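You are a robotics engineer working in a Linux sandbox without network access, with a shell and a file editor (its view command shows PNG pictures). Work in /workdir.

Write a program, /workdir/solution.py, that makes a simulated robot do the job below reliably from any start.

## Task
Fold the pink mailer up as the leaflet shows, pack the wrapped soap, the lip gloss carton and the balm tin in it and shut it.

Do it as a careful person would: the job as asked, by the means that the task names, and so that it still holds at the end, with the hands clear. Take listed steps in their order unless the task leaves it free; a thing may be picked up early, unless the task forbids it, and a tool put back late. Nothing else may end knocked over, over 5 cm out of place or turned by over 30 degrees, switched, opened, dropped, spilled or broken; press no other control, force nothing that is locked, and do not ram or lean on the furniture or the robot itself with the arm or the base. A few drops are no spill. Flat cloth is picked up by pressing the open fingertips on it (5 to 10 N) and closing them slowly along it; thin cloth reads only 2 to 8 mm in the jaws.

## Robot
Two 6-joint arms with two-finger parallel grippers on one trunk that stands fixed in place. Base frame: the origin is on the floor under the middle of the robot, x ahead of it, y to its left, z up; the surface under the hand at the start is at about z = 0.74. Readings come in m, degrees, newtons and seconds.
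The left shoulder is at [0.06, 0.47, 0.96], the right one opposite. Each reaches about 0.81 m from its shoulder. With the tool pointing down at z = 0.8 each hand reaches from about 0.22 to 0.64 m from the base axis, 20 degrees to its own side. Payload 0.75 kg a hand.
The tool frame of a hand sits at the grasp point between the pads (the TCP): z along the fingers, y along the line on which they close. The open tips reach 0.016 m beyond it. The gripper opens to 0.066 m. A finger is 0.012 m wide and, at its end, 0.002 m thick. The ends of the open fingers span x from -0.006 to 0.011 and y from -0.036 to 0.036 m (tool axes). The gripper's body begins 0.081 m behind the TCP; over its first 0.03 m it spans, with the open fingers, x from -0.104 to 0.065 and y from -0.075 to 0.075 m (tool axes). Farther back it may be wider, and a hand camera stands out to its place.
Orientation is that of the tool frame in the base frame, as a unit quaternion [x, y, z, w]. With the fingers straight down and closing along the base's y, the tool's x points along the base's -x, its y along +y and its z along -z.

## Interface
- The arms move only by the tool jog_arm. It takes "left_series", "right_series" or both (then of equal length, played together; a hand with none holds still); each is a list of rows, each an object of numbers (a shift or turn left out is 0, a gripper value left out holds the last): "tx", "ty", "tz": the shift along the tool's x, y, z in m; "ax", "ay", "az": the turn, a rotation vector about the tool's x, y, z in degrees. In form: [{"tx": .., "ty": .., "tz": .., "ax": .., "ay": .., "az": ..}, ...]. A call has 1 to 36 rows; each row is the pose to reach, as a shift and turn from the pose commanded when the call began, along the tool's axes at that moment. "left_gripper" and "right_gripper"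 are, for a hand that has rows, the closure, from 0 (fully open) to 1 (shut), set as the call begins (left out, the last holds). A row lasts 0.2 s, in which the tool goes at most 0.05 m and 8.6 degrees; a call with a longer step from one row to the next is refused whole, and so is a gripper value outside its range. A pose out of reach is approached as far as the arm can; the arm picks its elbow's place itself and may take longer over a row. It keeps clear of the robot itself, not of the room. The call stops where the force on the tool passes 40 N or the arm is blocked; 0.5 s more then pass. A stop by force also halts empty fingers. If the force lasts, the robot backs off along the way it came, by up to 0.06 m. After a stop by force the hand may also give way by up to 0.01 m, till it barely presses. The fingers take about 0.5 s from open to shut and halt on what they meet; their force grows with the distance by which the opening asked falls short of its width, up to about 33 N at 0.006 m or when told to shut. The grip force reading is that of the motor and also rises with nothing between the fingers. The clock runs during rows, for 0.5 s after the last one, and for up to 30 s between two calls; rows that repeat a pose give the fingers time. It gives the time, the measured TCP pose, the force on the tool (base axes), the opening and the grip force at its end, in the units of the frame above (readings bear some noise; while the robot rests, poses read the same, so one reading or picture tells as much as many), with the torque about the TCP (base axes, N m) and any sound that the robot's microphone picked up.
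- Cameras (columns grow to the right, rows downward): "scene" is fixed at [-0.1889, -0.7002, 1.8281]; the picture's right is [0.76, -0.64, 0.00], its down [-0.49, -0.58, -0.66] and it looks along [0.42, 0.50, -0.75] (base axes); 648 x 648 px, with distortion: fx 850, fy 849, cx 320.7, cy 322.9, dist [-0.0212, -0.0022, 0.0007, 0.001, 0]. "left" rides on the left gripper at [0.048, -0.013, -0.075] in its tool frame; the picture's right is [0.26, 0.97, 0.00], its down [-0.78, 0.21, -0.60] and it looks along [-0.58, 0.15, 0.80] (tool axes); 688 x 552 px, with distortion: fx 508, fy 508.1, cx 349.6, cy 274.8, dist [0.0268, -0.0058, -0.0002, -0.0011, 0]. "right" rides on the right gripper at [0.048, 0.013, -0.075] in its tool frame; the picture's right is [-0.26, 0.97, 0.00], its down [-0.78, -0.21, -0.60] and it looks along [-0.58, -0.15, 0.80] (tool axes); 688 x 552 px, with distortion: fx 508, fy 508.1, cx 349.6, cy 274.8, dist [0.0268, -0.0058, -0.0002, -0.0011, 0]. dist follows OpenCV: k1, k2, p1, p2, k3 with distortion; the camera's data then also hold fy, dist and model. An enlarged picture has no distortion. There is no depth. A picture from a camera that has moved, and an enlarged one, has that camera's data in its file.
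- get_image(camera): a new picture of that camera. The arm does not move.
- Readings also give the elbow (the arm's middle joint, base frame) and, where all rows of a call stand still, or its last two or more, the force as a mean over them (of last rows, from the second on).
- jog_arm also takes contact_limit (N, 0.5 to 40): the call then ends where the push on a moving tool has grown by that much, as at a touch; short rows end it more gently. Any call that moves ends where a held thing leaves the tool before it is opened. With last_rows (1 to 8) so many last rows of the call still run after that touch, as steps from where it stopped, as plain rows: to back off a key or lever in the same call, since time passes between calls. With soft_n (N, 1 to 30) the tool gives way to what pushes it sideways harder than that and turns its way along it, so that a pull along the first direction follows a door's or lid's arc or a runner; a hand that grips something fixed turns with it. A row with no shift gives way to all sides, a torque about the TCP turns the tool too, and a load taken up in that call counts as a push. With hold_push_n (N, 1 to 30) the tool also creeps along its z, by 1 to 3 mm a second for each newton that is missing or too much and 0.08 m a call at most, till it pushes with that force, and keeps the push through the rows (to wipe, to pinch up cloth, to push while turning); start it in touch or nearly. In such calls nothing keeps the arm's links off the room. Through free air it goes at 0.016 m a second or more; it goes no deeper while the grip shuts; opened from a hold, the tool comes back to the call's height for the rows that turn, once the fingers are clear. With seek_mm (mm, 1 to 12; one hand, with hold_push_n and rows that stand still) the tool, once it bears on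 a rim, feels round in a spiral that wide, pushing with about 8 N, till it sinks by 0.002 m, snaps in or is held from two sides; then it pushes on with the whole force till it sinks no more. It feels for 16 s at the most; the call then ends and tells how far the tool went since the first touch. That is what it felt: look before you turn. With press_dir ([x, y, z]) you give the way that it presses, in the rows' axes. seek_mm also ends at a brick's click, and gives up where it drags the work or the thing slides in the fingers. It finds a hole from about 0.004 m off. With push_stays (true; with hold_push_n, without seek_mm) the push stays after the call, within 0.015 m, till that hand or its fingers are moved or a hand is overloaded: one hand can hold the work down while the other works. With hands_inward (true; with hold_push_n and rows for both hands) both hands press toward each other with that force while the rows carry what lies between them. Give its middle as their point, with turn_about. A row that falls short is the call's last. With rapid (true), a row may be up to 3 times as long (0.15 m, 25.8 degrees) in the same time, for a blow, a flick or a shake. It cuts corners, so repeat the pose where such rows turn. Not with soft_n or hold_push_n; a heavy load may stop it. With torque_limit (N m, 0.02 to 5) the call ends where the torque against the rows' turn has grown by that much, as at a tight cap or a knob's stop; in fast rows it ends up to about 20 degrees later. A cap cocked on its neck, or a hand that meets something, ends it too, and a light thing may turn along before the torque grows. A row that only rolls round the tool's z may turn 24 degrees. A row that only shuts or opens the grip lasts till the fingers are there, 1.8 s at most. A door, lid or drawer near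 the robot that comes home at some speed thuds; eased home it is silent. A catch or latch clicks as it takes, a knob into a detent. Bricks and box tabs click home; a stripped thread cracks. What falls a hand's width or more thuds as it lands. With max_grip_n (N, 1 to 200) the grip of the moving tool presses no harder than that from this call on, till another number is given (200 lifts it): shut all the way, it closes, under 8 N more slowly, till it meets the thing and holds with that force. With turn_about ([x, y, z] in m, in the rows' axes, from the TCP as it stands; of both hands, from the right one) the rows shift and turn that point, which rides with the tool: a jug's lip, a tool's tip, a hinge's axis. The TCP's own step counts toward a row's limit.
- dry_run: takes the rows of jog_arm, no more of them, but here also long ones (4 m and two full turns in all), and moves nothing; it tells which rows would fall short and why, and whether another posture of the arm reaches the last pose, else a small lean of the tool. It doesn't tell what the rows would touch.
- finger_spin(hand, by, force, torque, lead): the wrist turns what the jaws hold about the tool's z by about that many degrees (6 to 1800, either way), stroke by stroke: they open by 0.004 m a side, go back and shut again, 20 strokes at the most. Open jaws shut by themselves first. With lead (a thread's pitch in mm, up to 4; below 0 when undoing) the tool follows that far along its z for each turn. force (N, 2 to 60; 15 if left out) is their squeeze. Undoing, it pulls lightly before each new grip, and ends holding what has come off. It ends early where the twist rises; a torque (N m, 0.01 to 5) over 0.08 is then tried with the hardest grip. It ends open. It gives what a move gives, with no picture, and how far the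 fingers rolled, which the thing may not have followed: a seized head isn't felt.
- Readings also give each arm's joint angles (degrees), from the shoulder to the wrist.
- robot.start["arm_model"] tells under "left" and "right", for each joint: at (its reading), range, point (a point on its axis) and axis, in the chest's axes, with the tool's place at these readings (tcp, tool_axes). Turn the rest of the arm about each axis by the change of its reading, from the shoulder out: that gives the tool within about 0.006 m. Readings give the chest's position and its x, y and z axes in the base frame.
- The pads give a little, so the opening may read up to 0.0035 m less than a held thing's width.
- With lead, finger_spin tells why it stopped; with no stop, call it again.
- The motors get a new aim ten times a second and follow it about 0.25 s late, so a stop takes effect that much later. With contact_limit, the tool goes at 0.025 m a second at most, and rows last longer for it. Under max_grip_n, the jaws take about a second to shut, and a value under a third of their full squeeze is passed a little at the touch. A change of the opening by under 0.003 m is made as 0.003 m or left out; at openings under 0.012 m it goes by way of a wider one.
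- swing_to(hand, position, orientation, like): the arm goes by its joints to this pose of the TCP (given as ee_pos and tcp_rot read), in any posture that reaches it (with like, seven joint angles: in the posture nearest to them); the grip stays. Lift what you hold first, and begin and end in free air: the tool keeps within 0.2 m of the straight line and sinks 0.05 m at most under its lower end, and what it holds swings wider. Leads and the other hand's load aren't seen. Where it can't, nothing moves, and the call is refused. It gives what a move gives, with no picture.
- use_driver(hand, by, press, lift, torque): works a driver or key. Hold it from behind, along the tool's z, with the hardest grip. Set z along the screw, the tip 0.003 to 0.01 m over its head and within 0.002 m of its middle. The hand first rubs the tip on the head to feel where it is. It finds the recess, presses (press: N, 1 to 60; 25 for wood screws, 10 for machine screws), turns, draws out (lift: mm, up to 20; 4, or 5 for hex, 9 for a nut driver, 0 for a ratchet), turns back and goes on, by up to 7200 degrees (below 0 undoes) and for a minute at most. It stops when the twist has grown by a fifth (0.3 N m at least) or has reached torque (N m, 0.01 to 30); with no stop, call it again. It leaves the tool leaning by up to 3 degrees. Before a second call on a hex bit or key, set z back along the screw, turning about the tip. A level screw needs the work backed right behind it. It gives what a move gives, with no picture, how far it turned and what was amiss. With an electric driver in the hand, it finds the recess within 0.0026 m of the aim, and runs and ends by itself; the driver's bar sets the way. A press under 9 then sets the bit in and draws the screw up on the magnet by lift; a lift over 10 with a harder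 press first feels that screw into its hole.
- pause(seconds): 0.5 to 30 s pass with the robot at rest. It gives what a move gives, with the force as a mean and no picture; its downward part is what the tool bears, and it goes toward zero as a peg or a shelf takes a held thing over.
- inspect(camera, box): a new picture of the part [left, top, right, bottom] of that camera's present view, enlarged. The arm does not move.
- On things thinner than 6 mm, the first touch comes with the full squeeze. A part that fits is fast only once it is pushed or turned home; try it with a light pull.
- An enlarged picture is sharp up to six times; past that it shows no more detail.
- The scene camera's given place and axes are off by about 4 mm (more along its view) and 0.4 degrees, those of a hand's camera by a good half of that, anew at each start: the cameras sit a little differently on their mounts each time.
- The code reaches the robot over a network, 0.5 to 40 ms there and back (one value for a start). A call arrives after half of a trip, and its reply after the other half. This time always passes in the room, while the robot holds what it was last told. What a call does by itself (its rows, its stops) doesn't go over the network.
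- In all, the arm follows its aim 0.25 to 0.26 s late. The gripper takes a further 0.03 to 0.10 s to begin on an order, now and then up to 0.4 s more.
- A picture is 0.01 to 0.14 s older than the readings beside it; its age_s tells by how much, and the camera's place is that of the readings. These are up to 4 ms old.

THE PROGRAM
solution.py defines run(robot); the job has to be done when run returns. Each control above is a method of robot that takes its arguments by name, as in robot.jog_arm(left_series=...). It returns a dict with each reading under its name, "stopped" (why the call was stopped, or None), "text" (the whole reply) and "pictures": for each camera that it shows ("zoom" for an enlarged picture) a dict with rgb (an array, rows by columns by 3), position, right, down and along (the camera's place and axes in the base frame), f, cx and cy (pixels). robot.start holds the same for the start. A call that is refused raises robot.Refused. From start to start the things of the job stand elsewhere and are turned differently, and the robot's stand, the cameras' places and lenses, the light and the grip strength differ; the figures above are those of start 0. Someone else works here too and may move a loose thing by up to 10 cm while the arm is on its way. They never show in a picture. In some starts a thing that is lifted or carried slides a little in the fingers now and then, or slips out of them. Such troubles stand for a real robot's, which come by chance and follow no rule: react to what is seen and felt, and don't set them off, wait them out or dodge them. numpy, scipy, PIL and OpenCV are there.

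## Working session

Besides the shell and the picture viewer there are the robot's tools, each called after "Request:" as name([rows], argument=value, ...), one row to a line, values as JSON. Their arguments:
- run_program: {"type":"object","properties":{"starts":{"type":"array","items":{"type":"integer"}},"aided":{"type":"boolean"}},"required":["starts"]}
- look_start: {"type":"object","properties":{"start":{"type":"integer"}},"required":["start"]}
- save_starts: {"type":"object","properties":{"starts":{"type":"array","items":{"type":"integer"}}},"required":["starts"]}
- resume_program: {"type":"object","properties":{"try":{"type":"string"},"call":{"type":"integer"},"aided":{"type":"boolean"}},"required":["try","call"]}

Start 0 reads:
time_s: 0.0
left_ee_pos: [0.2904, 0.005, 1.0583]
left_tcp_rot: [0.0, 1.0, 0.007, -0.003]
left_ft_force: [0.2, -0.7, 0.8]
left_torque: [0.06, 0.05, 0.01]
left_opening: 0.066
left_grasp_force: 0.1
left_joint angles: [63.6, 42.1, 0.0, 25.2, 0.0, 113.6, 63.6]
left_elbow: [0.1691, 0.25, 1.1431]
right_ee_pos: [0.4319, -0.3282, 1.022]
right_tcp_rot: [-0.001, 1.0, -0.001, -0.003]
right_ft_force: [-0.4, -0.2, -0.5]
right_torque: [0.01, 0.04, 0.01]
right_opening: 0.066
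right_grasp_force: 0.0
right_joint angles: [20.8, 8.0, 0.0, 87.1, 0.1, 85.3, 20.7]
right_elbow: [0.154, -0.434, 1.2489]
chest position: [-0.0, -0.0, 0.9601]
chest axes: [[1.0, 0.0, 0.0], [0.0, 1.0, 0.0], [0.0, 0.0, 1.0]]
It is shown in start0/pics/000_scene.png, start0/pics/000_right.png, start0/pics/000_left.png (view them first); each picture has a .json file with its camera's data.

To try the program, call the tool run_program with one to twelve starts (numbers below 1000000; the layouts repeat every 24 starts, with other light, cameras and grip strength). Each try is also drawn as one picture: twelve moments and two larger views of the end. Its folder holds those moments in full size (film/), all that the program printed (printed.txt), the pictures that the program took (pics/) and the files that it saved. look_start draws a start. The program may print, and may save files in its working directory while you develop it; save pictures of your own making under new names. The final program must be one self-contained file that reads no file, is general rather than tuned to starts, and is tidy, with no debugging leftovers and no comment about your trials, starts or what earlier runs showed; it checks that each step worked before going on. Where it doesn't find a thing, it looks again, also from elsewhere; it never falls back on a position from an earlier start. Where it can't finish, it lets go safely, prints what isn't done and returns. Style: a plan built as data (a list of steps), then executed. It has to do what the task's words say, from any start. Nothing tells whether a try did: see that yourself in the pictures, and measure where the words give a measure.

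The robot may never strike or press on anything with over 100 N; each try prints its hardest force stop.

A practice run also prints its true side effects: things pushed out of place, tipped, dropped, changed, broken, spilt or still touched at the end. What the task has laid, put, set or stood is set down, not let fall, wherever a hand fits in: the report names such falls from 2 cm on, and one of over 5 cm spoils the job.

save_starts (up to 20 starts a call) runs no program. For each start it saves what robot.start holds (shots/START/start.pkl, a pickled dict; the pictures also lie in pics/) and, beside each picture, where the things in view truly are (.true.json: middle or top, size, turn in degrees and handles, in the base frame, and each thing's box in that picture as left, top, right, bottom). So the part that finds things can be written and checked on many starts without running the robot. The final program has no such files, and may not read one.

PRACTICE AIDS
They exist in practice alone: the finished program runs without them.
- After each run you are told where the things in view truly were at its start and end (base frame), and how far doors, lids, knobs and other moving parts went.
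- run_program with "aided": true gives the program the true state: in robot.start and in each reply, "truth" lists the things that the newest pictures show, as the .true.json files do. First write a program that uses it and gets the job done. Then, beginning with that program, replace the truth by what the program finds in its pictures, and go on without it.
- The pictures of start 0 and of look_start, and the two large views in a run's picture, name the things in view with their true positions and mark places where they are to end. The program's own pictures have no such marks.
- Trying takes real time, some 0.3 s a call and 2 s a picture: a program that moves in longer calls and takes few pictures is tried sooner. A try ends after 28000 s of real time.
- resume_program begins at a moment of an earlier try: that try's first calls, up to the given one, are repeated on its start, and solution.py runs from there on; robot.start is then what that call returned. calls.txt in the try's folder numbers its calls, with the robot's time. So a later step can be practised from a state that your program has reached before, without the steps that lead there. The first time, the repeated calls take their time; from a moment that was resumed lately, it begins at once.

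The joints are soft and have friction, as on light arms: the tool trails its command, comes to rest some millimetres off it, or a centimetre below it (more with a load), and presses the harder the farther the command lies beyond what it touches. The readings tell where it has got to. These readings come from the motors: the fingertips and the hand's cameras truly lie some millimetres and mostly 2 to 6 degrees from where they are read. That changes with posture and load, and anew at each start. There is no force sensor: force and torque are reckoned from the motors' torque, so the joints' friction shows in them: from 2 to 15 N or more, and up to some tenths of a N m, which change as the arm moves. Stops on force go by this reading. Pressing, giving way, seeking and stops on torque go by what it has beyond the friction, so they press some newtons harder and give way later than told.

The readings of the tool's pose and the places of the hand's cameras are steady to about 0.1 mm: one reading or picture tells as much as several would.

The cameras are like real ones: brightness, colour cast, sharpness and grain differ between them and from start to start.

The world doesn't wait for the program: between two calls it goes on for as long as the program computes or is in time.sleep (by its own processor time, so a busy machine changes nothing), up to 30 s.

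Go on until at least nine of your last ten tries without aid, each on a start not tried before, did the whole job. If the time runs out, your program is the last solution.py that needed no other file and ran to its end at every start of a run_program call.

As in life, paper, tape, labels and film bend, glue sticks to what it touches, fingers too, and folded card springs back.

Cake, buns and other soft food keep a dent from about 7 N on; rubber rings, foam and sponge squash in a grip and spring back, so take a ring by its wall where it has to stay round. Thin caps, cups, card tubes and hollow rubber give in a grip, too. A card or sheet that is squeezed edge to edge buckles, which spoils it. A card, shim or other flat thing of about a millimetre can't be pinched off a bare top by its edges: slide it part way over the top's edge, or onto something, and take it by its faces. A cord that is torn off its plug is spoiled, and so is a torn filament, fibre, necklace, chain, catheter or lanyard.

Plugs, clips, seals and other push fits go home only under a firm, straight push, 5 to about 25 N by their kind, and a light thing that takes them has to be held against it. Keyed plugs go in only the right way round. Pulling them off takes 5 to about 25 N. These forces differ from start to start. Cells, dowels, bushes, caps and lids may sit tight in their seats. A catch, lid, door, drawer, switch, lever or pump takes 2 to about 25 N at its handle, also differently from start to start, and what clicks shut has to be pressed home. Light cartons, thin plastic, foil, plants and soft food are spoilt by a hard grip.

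```bash
cd /workdir; ls -laR . | head -50; cat start0/pics/*.json; nproc; free -g; python3 -V
```

```text
.:
total 16
drwxr-xr-x  4 agent agent 4096 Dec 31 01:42 .
drwxr-xr-x 22 root  root  4096 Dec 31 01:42 ..
drwxr-xr-x  2 agent agent 4096 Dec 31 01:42 pics
drwxr-xr-x  3 agent agent 4096 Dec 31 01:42 start0

./pics:
total 8
drwxr-xr-x 2 agent agent 4096 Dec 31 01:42 .
drwxr-xr-x 4 agent agent 4096 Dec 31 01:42 ..

./start0:
total 12
drwxr-xr-x 3 agent agent 4096 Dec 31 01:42 .
drwxr-xr-x 4 agent agent 4096 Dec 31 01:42 ..
drwxr-xr-x 2 agent agent 4096 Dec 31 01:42 pics

./start0/pics:
total 1484
drwxr-xr-x 2 agent agent   4096 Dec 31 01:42 .
drwxr-xr-x 3 agent agent   4096 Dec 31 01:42 ..
-rw-r--r-- 1 agent agent    279 Jan  1  1970 000_left.json
-rw-r--r-- 1 agent agent 485286 Jan  1  1970 000_left.png
-rw-r--r-- 1 agent agent    280 Jan  1  1970 000_right.json
-rw-r--r-- 1 agent agent 445316 Jan  1  1970 000_right.png
-rw-r--r-- 1 agent agent    277 Jan  1  1970 000_scene.json
-rw-r--r-- 1 agent agent 563842 Jan  1  1970 000_scene.png
{"position": [0.2426, -0.0096, 1.1334], "right": [-0.2564, 0.9664, 0.0168], "down": [0.7803, 0.1968, 0.5936], "along": [0.5704, 0.1653, -0.8046], "f": 508.0, "cx": 349.6, "cy": 274.8, "fy": 508.1, "dist": [0.0268, -0.0058, -0.0002, -0.0011, 0], "model": "radial", "age_s": 0.042}{"position": [0.3835, -0.316, 1.0985], "right": [0.2535, 0.9673, -0.0036], "down": [0.7817, -0.2027, 0.5899], "along": [0.5699, -0.1522, -0.8075], "f": 508.0, "cx": 349.6, "cy": 274.8, "fy": 508.1, "dist": [0.0268, -0.0058, -0.0002, -0.0011, 0], "model": "radial", "age_s": 0.044}{"position": [-0.1889, -0.7002, 1.8281], "right": [0.7648, -0.6443, 0.0], "down": [-0.486, -0.5768, -0.6566], "along": [0.4231, 0.5022, -0.7542], "f": 850.0, "cx": 320.7, "cy": 322.9, "fy":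 849.0, "dist": [-0.0212, -0.0022, 0.0007, 0.001, 0], "model": "radial", "age_s": 0.044}2
               total        used        free      shared  buff/cache   available
Mem:               3           0           3           0           0           3
Swap:              0           0           0
Python 3.13.15
```

View /workdir/start0/pics/000_scene.png

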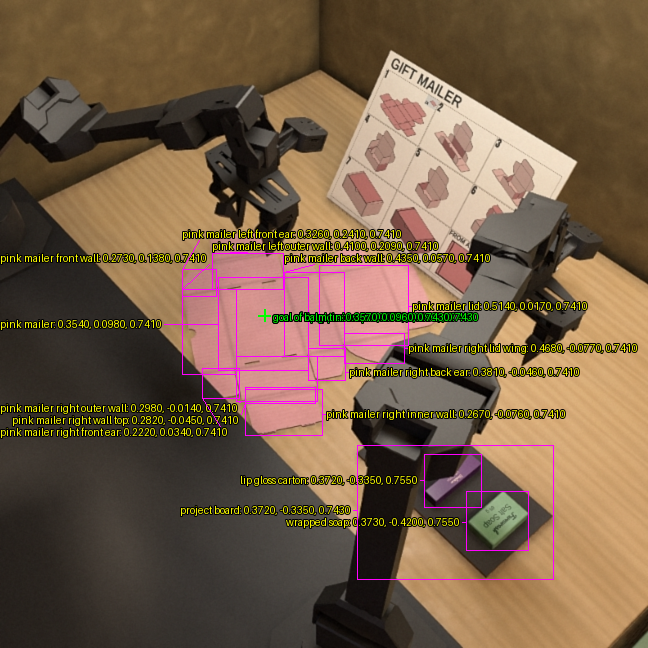

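View /workdir/start0/pics/000_right.png

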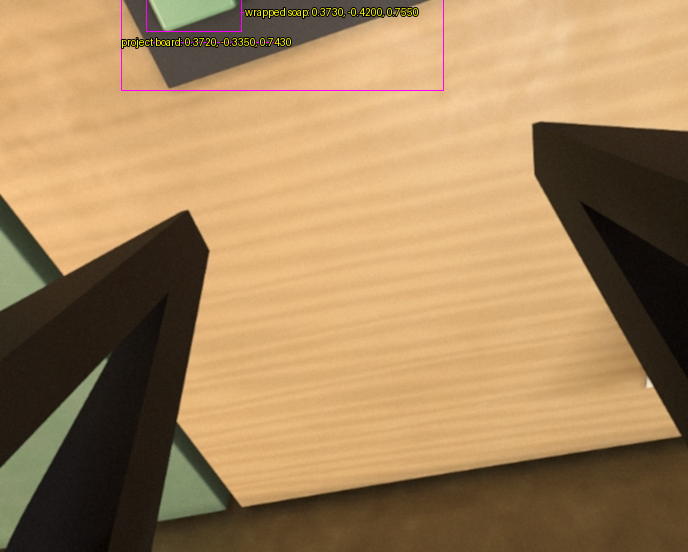

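View /workdir/start0/pics/000_left.png

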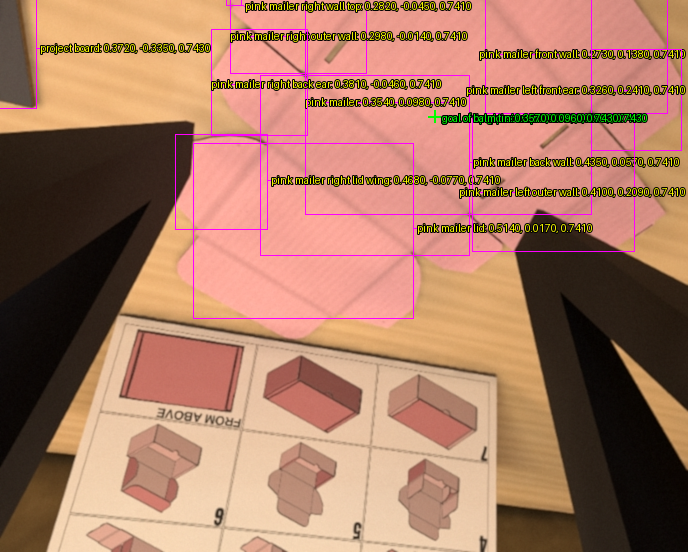

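Request:
save_starts(starts=[0,1,2,3,4,5,6,7,8,9,10,11])

```text
shots/0: start.pkl, pics/000_scene.true.json, pics/000_right.true.json, pics/000_left.true.json
shots/1: start.pkl, pics/000_scene.true.json, pics/000_right.true.json, pics/000_left.true.json
shots/2: start.pkl, pics/000_scene.true.json, pics/000_right.true.json, pics/000_left.true.json
shots/3: start.pkl, pics/000_scene.true.json, pics/000_right.true.json, pics/000_left.true.json
shots/4: start.pkl, pics/000_scene.true.json, pics/000_right.true.json, pics/000_left.true.json
shots/5: start.pkl, pics/000_scene.true.json, pics/000_right.true.json, pics/000_left.true.json
shots/6: start.pkl, pics/000_scene.true.json, pics/000_right.true.json, pics/000_left.true.json
shots/7: start.pkl, pics/000_scene.true.json, pics/000_right.true.json, pics/000_left.true.json
shots/8: start.pkl, pics/000_scene.true.json, pics/000_right.true.json, pics/000_left.true.json
shots/9: start.pkl, pics/000_scene.true.json, pics/000_right.true.json, pics/000_left.true.json
shots/10: start.pkl, pics/000_scene.true.json, pics/000_right.true.json, pics/000_left.true.json
shots/11: start.pkl, pics/000_scene.true.json, pics/000_right.true.json, pics/000_left.true.json
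```

Request:
save_starts(starts=[12,13,14,15,16,17,18,19,20,21,22,23])

```text
shots/12: start.pkl, pics/000_scene.true.json, pics/000_right.true.json, pics/000_left.true.json
shots/13: start.pkl, pics/000_scene.true.json, pics/000_right.true.json, pics/000_left.true.json
shots/14: start.pkl, pics/000_scene.true.json, pics/000_right.true.json, pics/000_left.true.json
shots/15: start.pkl, pics/000_scene.true.json, pics/000_right.true.json, pics/000_left.true.json
shots/16: start.pkl, pics/000_scene.true.json, pics/000_right.true.json, pics/000_left.true.json
shots/17: start.pkl, pics/000_scene.true.json, pics/000_right.true.json, pics/000_left.true.json
shots/18: start.pkl, pics/000_scene.true.json, pics/000_right.true.json, pics/000_left.true.json
shots/19: start.pkl, pics/000_scene.true.json, pics/000_right.true.json, pics/000_left.true.json
shots/20: start.pkl, pics/000_scene.true.json, pics/000_right.true.json, pics/000_left.true.json
shots/21: start.pkl, pics/000_scene.true.json, pics/000_right.true.json, pics/000_left.true.json
shots/22: start.pkl, pics/000_scene.true.json, pics/000_right.true.json, pics/000_left.true.json
shots/23: start.pkl, pics/000_scene.true.json, pics/000_right.true.json, pics/000_left.true.json
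```

```bash
cd /workdir; cat shots/0/pics/000_scene.true.json | python3 -c "
import json,sys
d=json.load(sys.stdin)
print(type(d))
for k in (d if isinstance(d,list) else d.items()): print(k)
"; python3 -c "
import pickle
d=pickle.load(open('shots/0/start.pkl','rb'))
for k,v in d.items():
    if k=='pictures':
        for c,p in v.items(): print(c,{a:(b if a!='rgb' else b.shape) for a,b in p.items()})
    else: print(k,repr(v))
"; pip list 2>/dev/null
```

```text
<class 'dict'>
('time_s', 0.0)
('things', [{'name': 'pink mailer', 'centre': [0.354, 0.098, 0.741], 'size': [0.186, 0.118, 0.003], 'yaw': -117.0, 'tilt': 0, 'foot_top_z': [0.74, 0.743], 'box': [218, 277, 308, 370]}, {'name': 'wrapped soap', 'centre': [0.373, -0.42, 0.755], 'size': [0.075, 0.048, 0.018], 'yaw': -180.0, 'tilt': 0, 'foot_top_z': [0.746, 0.764], 'box': [466, 491, 528, 550]}, {'name': 'pink mailer inside', 'top': [0.357, 0.096, 0.743], 'size': [0.142, 0.091], 'yaw': -117.0}, {'name': 'lip gloss carton', 'centre': [0.372, -0.335, 0.755], 'size': [0.095, 0.022, 0.018], 'yaw': -180.0, 'tilt': 0, 'foot_top_z': [0.746, 0.764], 'box': [424, 454, 481, 507]}, {'name': 'project board', 'centre': [0.372, -0.335, 0.743], 'size': [0.14, 0.26, 0.006], 'yaw': -180.0, 'tilt': 0, 'foot_top_z': [0.74, 0.746], 'box': [357, 445, 553, 579]}, {'name': 'pink mailer right outer wall', 'centre': [0.298, -0.014, 0.741], 'moves': 'turns', 'axis': [-0.89, 0.45, 0.0], 'pivot': [0.312, 0.014, 0.741], 'now': -0.0, 'shut_open': [90.0, 0.0], 'box': [236, 356, 317, 401]}, {'name': 'pink mailer right wall top', 'centre': [0.282, -0.045, 0.741], 'moves': 'turns', 'axis': [-0.89, 0.45, 0.0], 'pivot': [0.284, -0.042, 0.741], 'now': 0.0, 'shut_open': [90.0, 0.0], 'box': [245, 387, 315, 403]}, {'name': 'pink mailer right front ear', 'centre':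 [0.222, 0.034, 0.741], 'handles': [[0.216, 0.013, 0.741]], 'moves': 'turns', 'axis': [-0.89, 0.45, 0.0], 'pivot': [0.232, 0.058, 0.741], 'now': -0.0, 'shut_open': [90.0, 0.0], 'box': [202, 368, 239, 398]}, {'name': 'pink mailer right inner wall', 'centre': [0.267, -0.076, 0.741], 'handles': [[0.256, -0.097, 0.741]], 'moves': 'turns', 'axis': [-0.89, 0.45, 0.0], 'pivot': [0.281, -0.048, 0.741], 'now': 0.0, 'shut_open': [90.0, 0.0], 'box': [245, 389, 322, 435]}, {'name': 'pink mailer right back ear', 'centre': [0.381, -0.046, 0.741], 'handles': [[0.369, -0.063, 0.741]], 'moves': 'turns', 'axis': [-0.89, 0.45, 0.0], 'pivot': [0.395, -0.024, 0.741], 'now': 0.0, 'shut_open': [90.0, 0.0], 'box': [308, 348, 345, 380]}, {'name': 'pink mailer front wall', 'centre': [0.273, 0.138, 0.741], 'moves': 'turns', 'axis': [0.45, 0.89, 0.0], 'pivot': [0.301, 0.124, 0.741], 'now': 0.0, 'shut_open': [90.0, 0.0], 'box': [182, 289, 236, 374]}, {'name': 'pink mailer back wall', 'centre': [0.435, 0.057, 0.741], 'moves': 'turns', 'axis': [-0.45, -0.89, 0.0], 'pivot': [0.407, 0.071, 0.741], 'now': -0.0, 'shut_open': [90.0, 0.0], 'box': [284, 272, 344, 356]}, {'name': 'pink mailer right lid wing', 'centre': [0.468, -0.077, 0.741], 'handles': [[0.468, -0.103, 0.741]], 'moves': 'turns', 'axis': [-0.89, 0.45, 0.0], 'pivot': [0.476, -0.055, 0.741], 'now': 0.0, 'shut_open': [90.0, 0.0], 'box': [344, 333, 404, 363]}, {'name': 'pink mailer lid', 'centre': [0.514, 0.017, 0.741], 'moves': 'turns', 'axis': [-0.45, -0.89, 0.0], 'pivot': [0.463, 0.043, 0.741], 'now': -0.0, 'shut_open': [90.0, 0.0], 'box': [319, 265, 408, 345]}, {'name': 'pink mailer left outer wall', 'centre': [0.41, 0.209, 0.741], 'moves': 'turns', 'axis': [0.89, -0.45, 0.0], 'pivot': [0.396, 0.181, 0.741], 'now': -0.0, 'shut_open': [90.0, 0.0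], 'box': [212, 253, 283, 289]}, {'name': 'pink mailer left front ear', 'centre': [0.326, 0.241, 0.741], 'handles': [[0.339, 0.258, 0.741]], 'moves': 'turns', 'axis': [0.89, -0.45, 0.0], 'pivot': [0.312, 0.219, 0.741], 'now': -0.0, 'shut_open': [90.0, 0.0], 'box': [182, 269, 216, 296]}])
stopped None
text 'time_s: 0.0\nleft_ee_pos: [0.2904, 0.005, 1.0583]\nleft_tcp_rot: [0.0, 1.0, 0.007, -0.003]\nleft_ft_force: [0.2, -0.7, 0.8]\nleft_torque: [0.06, 0.05, 0.01]\nleft_opening: 0.066\nleft_grasp_force: 0.1\nleft_joint angles: [63.6, 42.1, 0.0, 25.2, 0.0, 113.6, 63.6]\nleft_elbow: [0.1691, 0.25, 1.1431]\nright_ee_pos: [0.4319, -0.3282, 1.022]\nright_tcp_rot: [-0.001, 1.0, -0.001, -0.003]\nright_ft_force: [-0.4, -0.2, -0.5]\nright_torque: [0.01, 0.04, 0.01]\nright_opening: 0.066\nright_grasp_force: 0.0\nright_joint angles: [20.8, 8.0, 0.0, 87.1, 0.1, 85.3, 20.7]\nright_elbow: [0.154, -0.434, 1.2489]\nchest position: [-0.0, -0.0, 0.9601]\nchest axes: [[1.0, 0.0, 0.0], [0.0, 1.0, 0.0], [0.0, 0.0, 1.0]]'
time_s 0.0
left_ee_pos [0.2904, 0.005, 1.0583]
left_tcp_rot [0.0, 1.0, 0.007, -0.003]
left_ft_force [0.2, -0.7, 0.8]
left_torque [0.06, 0.05, 0.01]
left_opening 0.066
left_grasp_force 0.1
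left_joint angles [63.6, 42.1, 0.0, 25.2, 0.0, 113.6, 63.6]
left_elbow [0.1691, 0.25, 1.1431]
right_ee_pos [0.4319, -0.3282, 1.022]
right_tcp_rot [-0.001, 1.0, -0.001, -0.003]
right_ft_force [-0.4, -0.2, -0.5]
right_torque [0.01, 0.04, 0.01]
right_opening 0.066
right_grasp_force 0.0
right_joint angles [20.8, 8.0, 0.0, 87.1, 0.1, 85.3, 20.7]
right_elbow [0.154, -0.434, 1.2489]
chest position [-0.0, -0.0, 0.9601]
chest axes [[1.0, 0.0, 0.0], [0.0, 1.0, 0.0], [0.0, 0.0, 1.0]]
scene {'position': array([-0.1889, -0.7002,  1.8281]), 'right': array([ 0.7648, -0.6443,  0.    ]), 'down': array([-0.486 , -0.5768, -0.6566]), 'along': array([ 0.4231,  0.5022, -0.7542]), 'f': 850.0, 'cx': 320.7, 'cy': 322.9, 'fy': 849.0, 'dist': array([-0.0212, -0.0022,  0.0007,  0.001 ,  0.    ]), 'model': 'radial', 'age_s': 0.044, 'rgb': (648, 648, 3)}
right {'position': array([ 0.3835, -0.316 ,  1.0985]), 'right': array([ 0.2535,  0.9673, -0.0036]), 'down': array([ 0.7817, -0.2027,  0.5899]), 'along': array([ 0.5699, -0.1522, -0.8075]), 'f': 508.0, 'cx': 349.6, 'cy': 274.8, 'fy': 508.1, 'dist': array([ 0.0268, -0.0058, -0.0002, -0.0011,  0.    ]), 'model': 'radial', 'age_s': 0.044, 'rgb': (552, 688, 3)}
left {'position': array([ 0.2426, -0.0096,  1.1334]), 'right': array([-0.2564,  0.9664,  0.0168]), 'down': array([0.7803, 0.1968, 0.5936]), 'along': array([ 0.5704,  0.1653, -0.8046]), 'f': 508.0, 'cx': 349.6, 'cy': 274.8, 'fy': 508.1, 'dist': array([ 0.0268, -0.0058, -0.0002, -0.0011,  0.    ]), 'model': 'radial', 'age_s': 0.042, 'rgb': (552, 688, 3)}
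arm_model {'left': {'at': [63.65, 42.13, 0.0, 25.22, 0.02, 113.59, 63.6], 'range': [[-175.0, 175.0], [-104.0, 70.0], [0.0, 0.0], [2.0, 178.0], [-175.0, 175.0], [-105.0, 126.0], [-175.0, 175.0]], 'point': [[0.06, 0.47, -0.0481], [0.06, 0.47, 0.0], [0.06, 0.47, 0.0], [0.1689, 0.2501, 0.1825], [0.2509, 0.0847, 0.2596], [0.2919, 0.002, 0.2981], [0.2911, 0.0035, 0.1933]], 'axis': [[0.0, 0.0, -1.0], [0.8961, 0.4439, 0.0], [0.0, 0.0, 0.0], [0.8961, 0.4439, 0.0], [-0.4097, 0.827, -0.3851], [0.8961, 0.4438, -0.0002], [0.0075, -0.0145, 0.9999]], 'slides': [False, False, False, False, False, False, False], 'tcp': [0.2904, 0.0049, 0.0984], 'tool_axes': [[-1.0, 0.0, 0.0067], [0.0001, 0.9999, 0.0145], [-0.0067, 0.0145, -0.9999]]}, 'right': {'at': [20.83, 8.01, 0.0, 87.14, 0.06, 85.34, 20.66], 'range': [[-175.0, 175.0], [-104.0, 70.0], [0.0, 0.0], [2.0, 178.0], [-175.0, 175.0], [-105.0, 126.0], [-175.0, 175.0]], 'point': [[0.06, -0.47, -0.048], [0.06, -0.47, 0.0], [0.06, -0.47, 0.0], [0.1542, -0.4342, 0.2888], [0.3404, -0.3633, 0.2708], [0.4335, -0.3279, 0.2618], [0.4326, -0.3281, 0.1571]], 'axis': [[0.0, 0.0, 1.0], [-0.3556, 0.9347, 0.0], [0.0, 0.0, 0.0], [-0.3556, 0.9347, 0.0], [0.9309, 0.3541, -0.0898], [-0.3555, 0.9347, 0.001], [-0.0084, -0.0021, -1.0]], 'slides': [False, False, False, False, False, False, False], 'tcp': [0.4319, -0.3283, 0.0621], 'tool_axes': [[-1.0, -0.0021, 0.0076], [-0.0021, 1.0, -0.0021], [-0.0076, -0.0021, -1.0]]}}
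```

```bash
cd /workdir; mkdir -p dev out; cat > dev/mont.py <<'E'
import sys,cv2,numpy as np
def mont(files,out,cols,w=None):
    ims=[cv2.imread(f) if isinstance(f,str) else f for f in files]
    if w: ims=[cv2.resize(i,(w,int(i.shape[0]*w/i.shape[1])),interpolation=cv2.INTER_AREA) for i in ims]
    H=max(i.shape[0] for i in ims);W=max(i.shape[1] for i in ims)
    rows=(len(ims)+cols-1)//cols
    M=np.zeros((rows*H,cols*W,3),np.uint8)
    for k,i in enumerate(ims):
        M[k//cols*H:k//cols*H+i.shape[0],k%cols*W:k%cols*W+i.shape[1]]=i
    cv2.imwrite(out,M)
if __name__=='__main__':
    mont(sys.argv[4:],sys.argv[1],int(sys.argv[2]),int(sys.argv[3]) or None)
E
python3 dev/mont.py out/m.png 4 400 $(for i in 0 1 2 3 4 5 6 7 8 9 10 11; do echo shots/$i/pics/000_scene.png; done)
```

```text
(no output)
```

View /workdir/out/m.png

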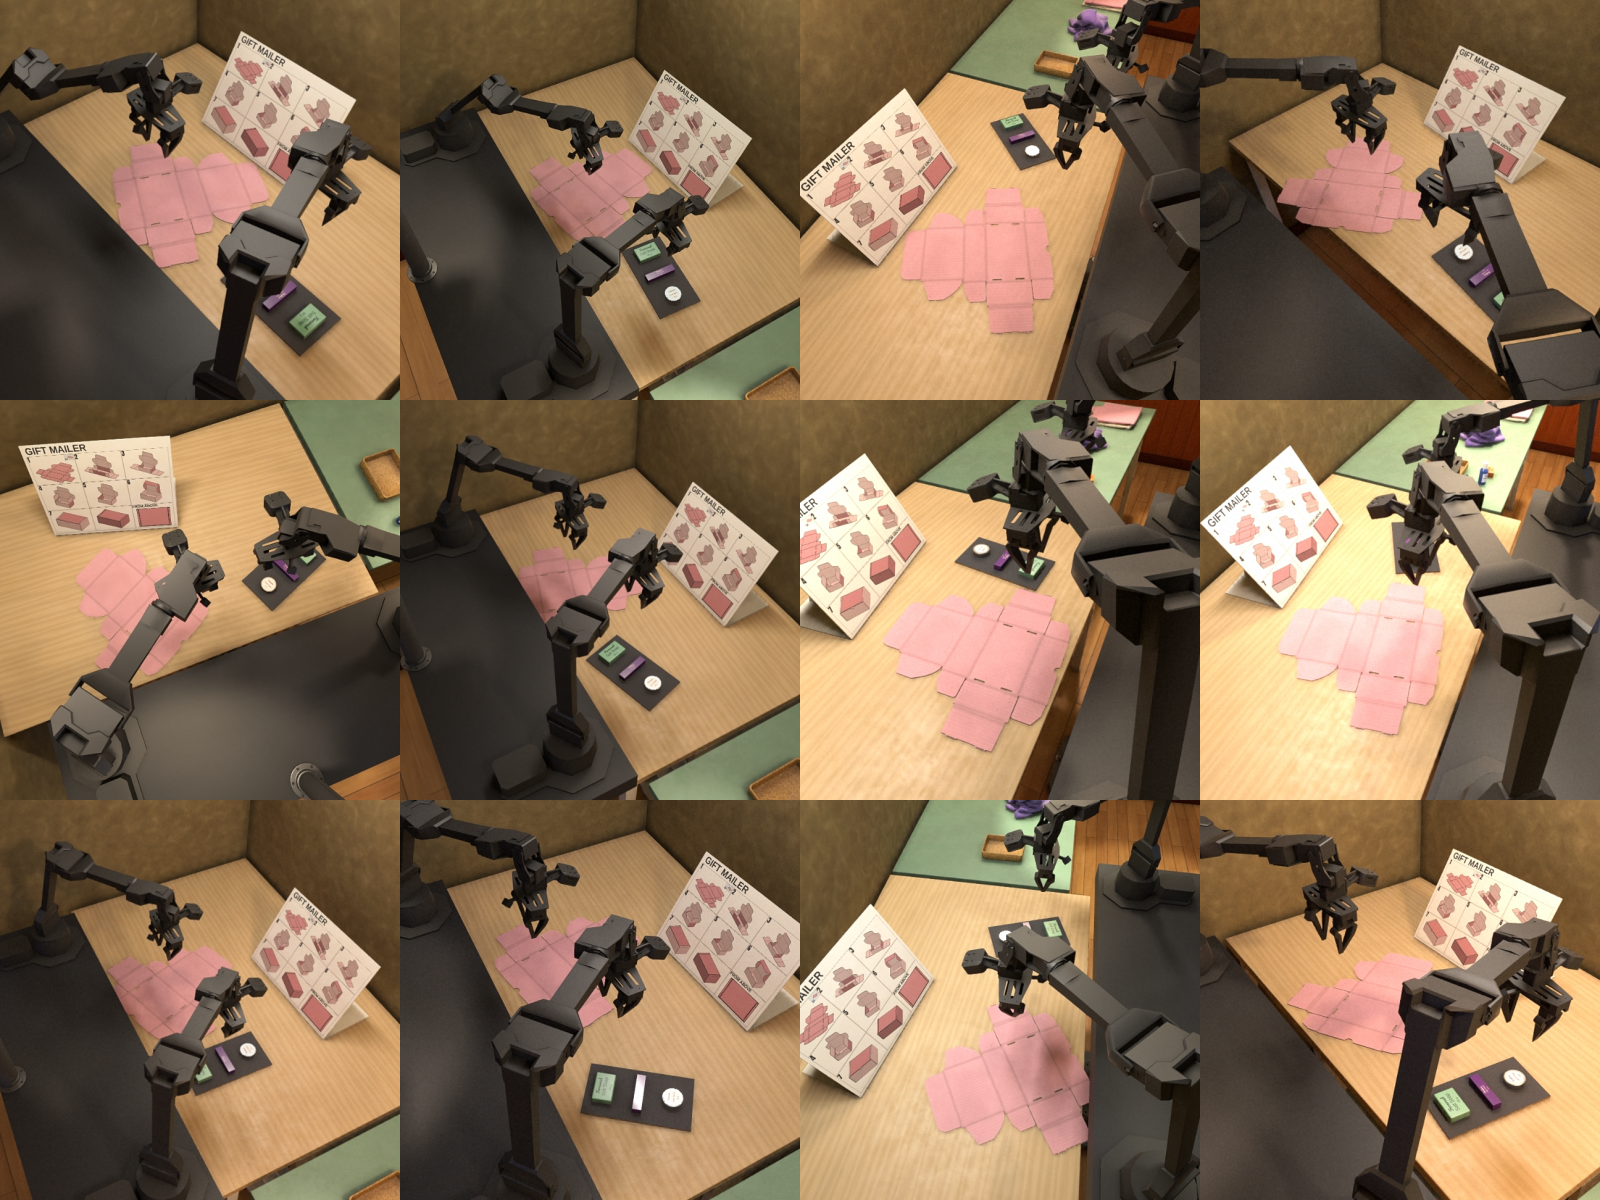

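```bash
cd /workdir; cat > solution.py <<'E'
import json
def run(robot):
    for t in robot.start['truth']: print(json.dumps(t))
    robot.inspect(camera='scene', box=[20,50,300,230])
    for (l,t) in [(30,80),(110,70),(190,65),(40,130),(120,120),(200,115),(50,165),(130,160),(200,155)]:
        robot.inspect(camera='scene', box=[l,t,l+100,t+70])
E
python3 - <<'E'
import json
for s in (2,6,7):
    th=json.load(open(f'/workdir/shots/{s}/pics/000_scene.true.json'))['things']
    print(s,[t['name'] for t in th])
E
```

```text
2 ['pink mailer', 'wrapped soap', 'pink mailer inside', 'lip gloss carton', 'balm tin', 'pink mailer front wall', 'pink mailer right front ear', 'pink mailer right outer wall', 'pink mailer right wall top', 'pink mailer left front ear', 'pink mailer right inner wall', 'pink mailer left outer wall', 'pink mailer right back ear', 'pink mailer back wall', 'pink mailer left wall top', 'project board']
6 ['pink mailer', 'wrapped soap', 'pink mailer inside', 'lip gloss carton', 'balm tin', 'pink mailer front wall', 'pink mailer right front ear', 'pink mailer right outer wall', 'pink mailer back wall', 'pink mailer right wall top', 'pink mailer left front ear', 'pink mailer left outer wall', 'pink mailer right back ear', 'pink mailer right inner wall', 'project board', 'pink mailer left wall top']
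7 ['pink mailer', 'wrapped soap', 'pink mailer inside', 'lip gloss carton', 'balm tin', 'project board', 'pink mailer right inner wall', 'pink mailer front wall', 'pink mailer right wall top', 'pink mailer right front ear', 'pink mailer right outer wall', 'pink mailer left front ear', 'pink mailer back wall', 'pink mailer left outer wall', 'pink mailer right back ear', 'pink mailer left wall top']
```

Request:
run_program(starts=[4], aided=true)

```text
start 4: the program ran to its end; ended at 0 s after 10 calls; force stops 0; side effects: none; picture: runs/003_start4/film.png
truly, at the start (base frame, m): pink mailer middle [0.365, 0.237, 0.741], turned -61.0 degrees; wrapped soap middle [0.398, -0.297, 0.755], turned -158.0 degrees; pink mailer inside top [0.368, 0.238, 0.743], turned -61.0 degrees; lip gloss carton middle [0.366, -0.218, 0.755], turned -158.0 degrees; balm tin middle [0.336, -0.144, 0.754], turned -158.0 degrees; pink mailer right front ear middle [0.342, 0.092, 0.741], turned to -0.0 degrees (shut 90.0, open 0.0); pink mailer right outer wall middle [0.424, 0.127, 0.741], turned to -0.0 degrees (shut 90.0, open 0.0); pink mailer front wall middle [0.285, 0.193, 0.741], turned to 0.0 degrees (shut 90.0, open 0.0); pink mailer right wall top middle [0.441, 0.096, 0.741], turned to 0.0 degrees (shut 90.0, open 0.0); pink mailer right inner wall middle [0.458, 0.066, 0.741], turned to 0.0 degrees (shut 90.0, open 0.0); project board middle [0.366, -0.218, 0.743], turned -158.0 degrees; pink mailer right back ear middle [0.499, 0.177, 0.741], turned to 0.0 degrees (shut 90.0, open 0.0); pink mailer back wall middle [0.444, 0.28, 0.741], turned to -0.0 degrees (shut 90.0, open 0.0); pink mailer left front ear middle [0.231, 0.296, 0.741],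 turned to -0.0 degrees (shut 90.0, open 0.0); pink mailer left outer wall middle [0.305, 0.346, 0.741], turned to -0.0 degrees (shut 90.0, open 0.0); pink mailer right lid wing middle [0.573, 0.23, 0.741], turned to 0.0 degrees (shut 90.0, open 0.0)
truly, at the end (base frame, m): pink mailer middle [0.365, 0.237, 0.741], turned -61.0 degrees; wrapped soap middle [0.398, -0.297, 0.755], turned -158.0 degrees; pink mailer inside top [0.368, 0.238, 0.743], turned -61.0 degrees; lip gloss carton middle [0.366, -0.218, 0.755], turned -158.0 degrees; balm tin middle [0.336, -0.144, 0.754], turned -158.0 degrees; pink mailer right front ear middle [0.342, 0.092, 0.741], turned to -0.0 degrees (shut 90.0, open 0.0); pink mailer right outer wall middle [0.424, 0.127, 0.741], turned to -0.0 degrees (shut 90.0, open 0.0); pink mailer front wall middle [0.285, 0.193, 0.741], turned to 0.0 degrees (shut 90.0, open 0.0); pink mailer right wall top middle [0.441, 0.096, 0.741], turned to 0.0 degrees (shut 90.0, open 0.0); pink mailer right inner wall middle [0.458, 0.066, 0.741], turned to 0.0 degrees (shut 90.0, open 0.0); project board middle [0.366, -0.218, 0.743], turned -158.0 degrees; pink mailer right back ear middle [0.499, 0.177, 0.741], turned to 0.0 degrees (shut 90.0, open 0.0); pink mailer back wall middle [0.444, 0.28, 0.741], turned to -0.0 degrees (shut 90.0, open 0.0); pink mailer left front ear middle [0.231, 0.296, 0.741], turned to -0.0 degrees (shut 90.0, open 0.0); pink mailer left outer wall middle [0.305, 0.346, 0.741], turned to -0.0 degrees (shut 90.0, open 0.0); pink mailer right lid wing middle [0.573, 0.23, 0.741], turned to 0.0 degrees (shut 90.0, open 0.0)
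truly, parts that move: pink mailer right front ear turns from 90 (shut) to 0 (open) degrees: -0 at the start, -0 to -0 on the way, -0 at the end; pink mailer right outer wall turns from 90 (shut) to 0 (open) degrees: -0 at the start, -0 to -0 on the way, -0 at the end; pink mailer front wall turns from 90 (shut) to 0 (open) degrees: 0 at the start, 0 to 0 on the way, 0 at the end; pink mailer right wall top turns from 90 (shut) to 0 (open) degrees: 0 at the start, 0 to 0 on the way, 0 at the end; pink mailer right inner wall turns from 90 (shut) to 0 (open) degrees: 0 at the start, 0 to 0 on the way, 0 at the end; pink mailer right back ear turns from 90 (shut) to 0 (open) degrees: 0 at the start, 0 to 0 on the way, 0 at the end; pink mailer back wall turns from 90 (shut) to 0 (open) degrees: -0 at the start, -0 to -0 on the way, -0 at the end; pink mailer left front ear turns from 90 (shut) to 0 (open) degrees: -0 at the start, -0 to -0 on the way, -0 at the end
0}
{"name": "lip gloss carton", "centre": [0.366, -0.218, 0.755], "size": [0.095, 0.022, 0.018], "yaw": -158.0, "tilt": 0, "foot_top_z": [0.746, 0.764]}
{"name": "balm tin", "centre": [0.336, -0.144, 0.754], "size": [0.048, 0.048, 0.017], "yaw": -158.0, "tilt": 0, "foot_top_z": [0.746, 0.763]}
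{"name": "pink mailer right front ear", "centre": [0.342, 0.092, 0.741], "handles": [[0.355, 0.076, 0.741]], "moves": "turns", "axis": [-0.88, -0.48, 0.0], "pivot": [0.328, 0.114, 0.741], "now": -0.0, "shut_open": [90.0, 0.0]}
{"name": "pink mailer right outer wall", "centre": [0.424, 0.127, 0.741], "moves": "turns", "axis": [-0.88, -0.48, 0.0], "pivot": [0.409, 0.155, 0.741], "now": -0.0, "shut_open": [90.0, 0.0]}
{"name": "pink mailer front wall", "centre": [0.285, 0.193, 0.741], "moves": "turns", "axis": [-0.48, 0.88, 0.0], "pivot": [0.313, 0.208, 0.741], "now": 0.0, "shut_open": [90.0, 0.0]}
{"name": "pink mailer right wall top", "centre": [0.441, 0.096, 0.741], "moves": "turns", "axis": [-0.88, -0.48, 0.0], "pivot": [0.439, 0.099, 0.741], "now": 0.0, "shut_open": [90.0, 0.0]}
{"name": "pink mailer right inner wall", "centre": [0.458, 0.066, 0.741], "handles": [[0.469, 0.046, 0.741]], "moves": "turns", "axis": [-0.88, -0.48, 0.0], "pivot": [0.443, 0.093, 0.741], "now": 0.0, "shut_open": [90.0, 0.0]}
{"name": "project board", "centre": [0.366, -0.218, 0.743], "size": [0.14, 0.26, 0.006], "yaw": -158.0, "tilt": 0, "foot_top_z": [0.74, 0.746]}
{"name": "pink mailer right back ear", "centre": [0.499, 0.177, 0.741], "handles": [[0.505, 0.157, 0.741]], "moves": "turns", "axis": [-0.88, -0.48, 0.0], "pivot": [0.488, 0.201, 0.741], "now": 0.0, "shut_open": [90.0, 0.0]}
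{"name": "pink mailer back wall", "centre": [0.444, 0.28, 0.741], "moves": "turns", "axis": [0.48, -0.88, 0.0], "pivot": [0.417, 0.265, 0.741], "now": -0.0, "shut_open": [90.0, 0.0]}
{"name": "pink mailer left front ear", "centre": [0.231, 0.296, 0.741], "handles": [[0.224, 0.316, 0.741]], "moves": "turns", "axis": [0.88, 0.48, 0.0], "pivot": [0.242, 0.272, 0.741], "now": -0.0, "shut_open": [90.0, 0.0]}
{"name": "pink mailer left outer wall", "centre": [0.305, 0.346, 0.741], "moves": "turns", "axis": [0.88, 0.48, 0.0], "pivot": [0.32, 0.318, 0.741], "now": -0.0, "shut_open": [90.0, 0.0]}
{"name": "pink mailer right lid wing", "centre": [0.573, 0.23, 0.741], "handles": [[0.595, 0.216, 0.741]], "moves": "turns", "axis": [-0.88, -0.48, 0.0], "pivot": [0.56, 0.25, 0.741], "now": 0.0, "shut_open": [90.0, 0.0]}
```

```bash
cd /workdir; ls -R runs/003_start4 | head -50; python3 -c "
import cv2,glob
for f in sorted(glob.glob('runs/003_start4/pics/*.png')): print(f,cv2.imread(f).shape)"; python3 dev/mont.py out/m.png 3 560 $(ls runs/003_start4/pics/*zoom*.png | tail -9)
```

```text
runs/003_start4:
calls.txt
film
film.png
pics
printed.txt
solution.py

runs/003_start4/film:
00_0s.png
01_0s.png
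02_0s.png
03_0s.png
04_0s.png
05_0s.png
06_0s.png
07_0s.png
08_0s.png
09_0s.png
10_0s.png
11_0s.png

runs/003_start4/pics:
000_left.json
000_left.png
000_right.json
000_right.png
000_scene.json
000_scene.png
001_zoom.json
001_zoom.png
002_zoom.json
002_zoom.png
003_zoom.json
003_zoom.png
004_zoom.json
004_zoom.png
005_zoom.json
005_zoom.png
006_zoom.json
006_zoom.png
007_zoom.json
007_zoom.png
008_zoom.json
008_zoom.png
009_zoom.json
009_zoom.png
010_zoom.json
010_zoom.png
runs/003_start4/pics/000_left.png (552, 688, 3)
runs/003_start4/pics/000_right.png (552, 688, 3)
runs/003_start4/pics/000_scene.png (648, 648, 3)
runs/003_start4/pics/001_zoom.png (648, 648, 3)
runs/003_start4/pics/002_zoom.png (648, 648, 3)
runs/003_start4/pics/003_zoom.png (648, 648, 3)
runs/003_start4/pics/004_zoom.png (648, 648, 3)
runs/003_start4/pics/005_zoom.png (648, 648, 3)
runs/003_start4/pics/006_zoom.png (648, 648, 3)
runs/003_start4/pics/007_zoom.png (648, 648, 3)
runs/003_start4/pics/008_zoom.png (648, 648, 3)
runs/003_start4/pics/009_zoom.png (648, 648, 3)
runs/003_start4/pics/010_zoom.png (648, 648, 3)
```

View /workdir/out/m.png

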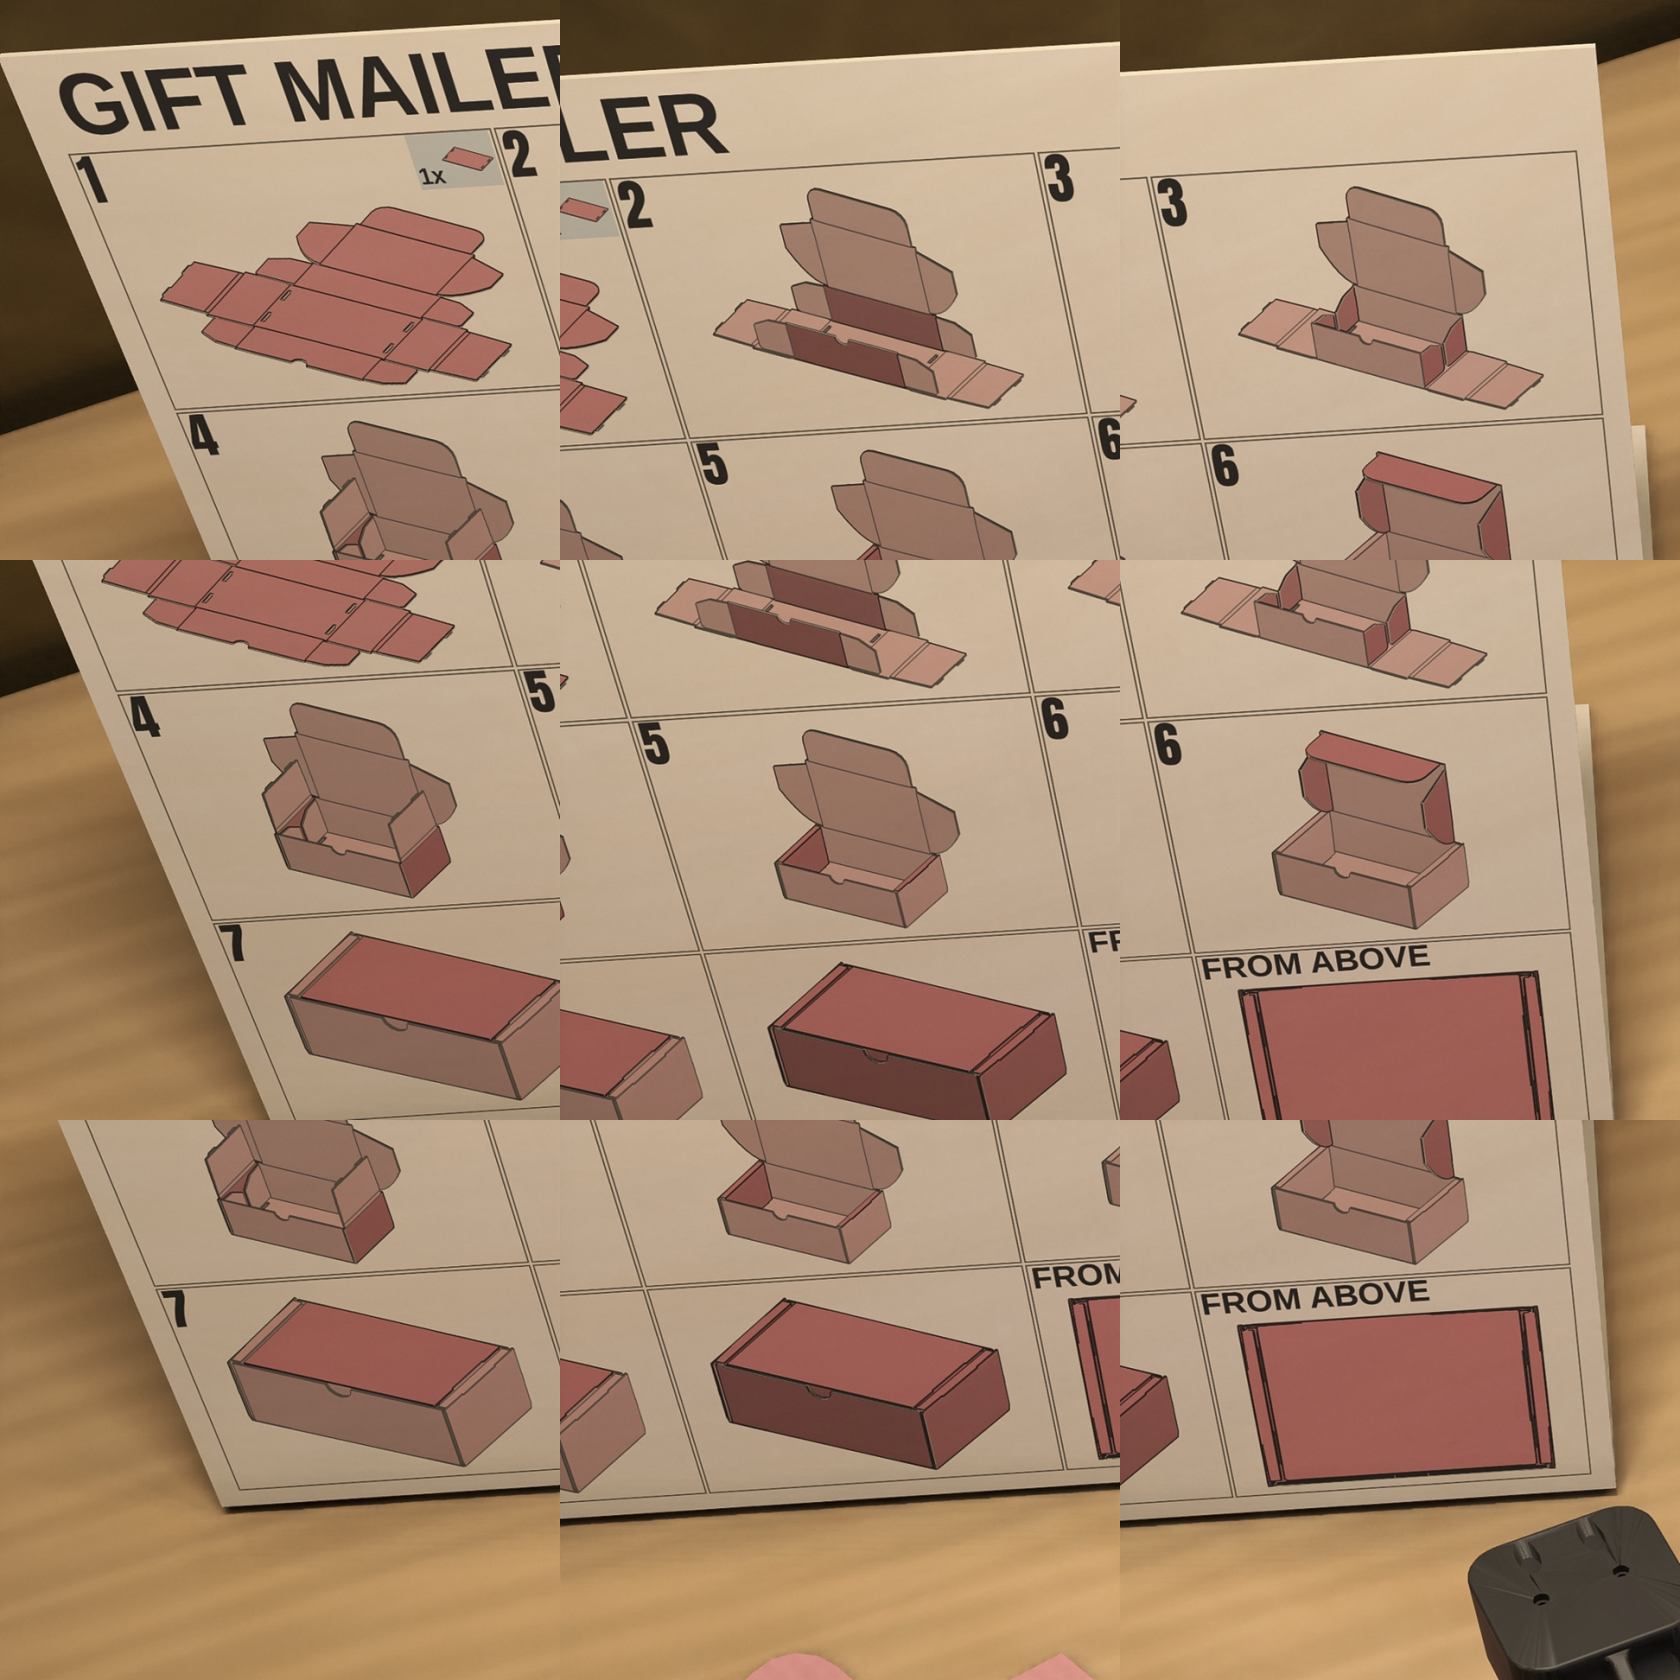

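```bash
cd /workdir; cat > solution.py <<'E'
import json
def run(robot):
    robot.inspect(camera='scene', box=[150,280,430,560])
    for (l,t) in [(160,330),(280,290),(290,420),(160,400)]:
        robot.inspect(camera='scene', box=[l,t,l+140,t+140])
    robot.inspect(camera='scene', box=[340,90,540,290])
    robot.inspect(camera='scene', box=[390,190,480,280])
    robot.inspect(camera='scene', box=[300,170,420,290])
E
```

```text
(no output)
```

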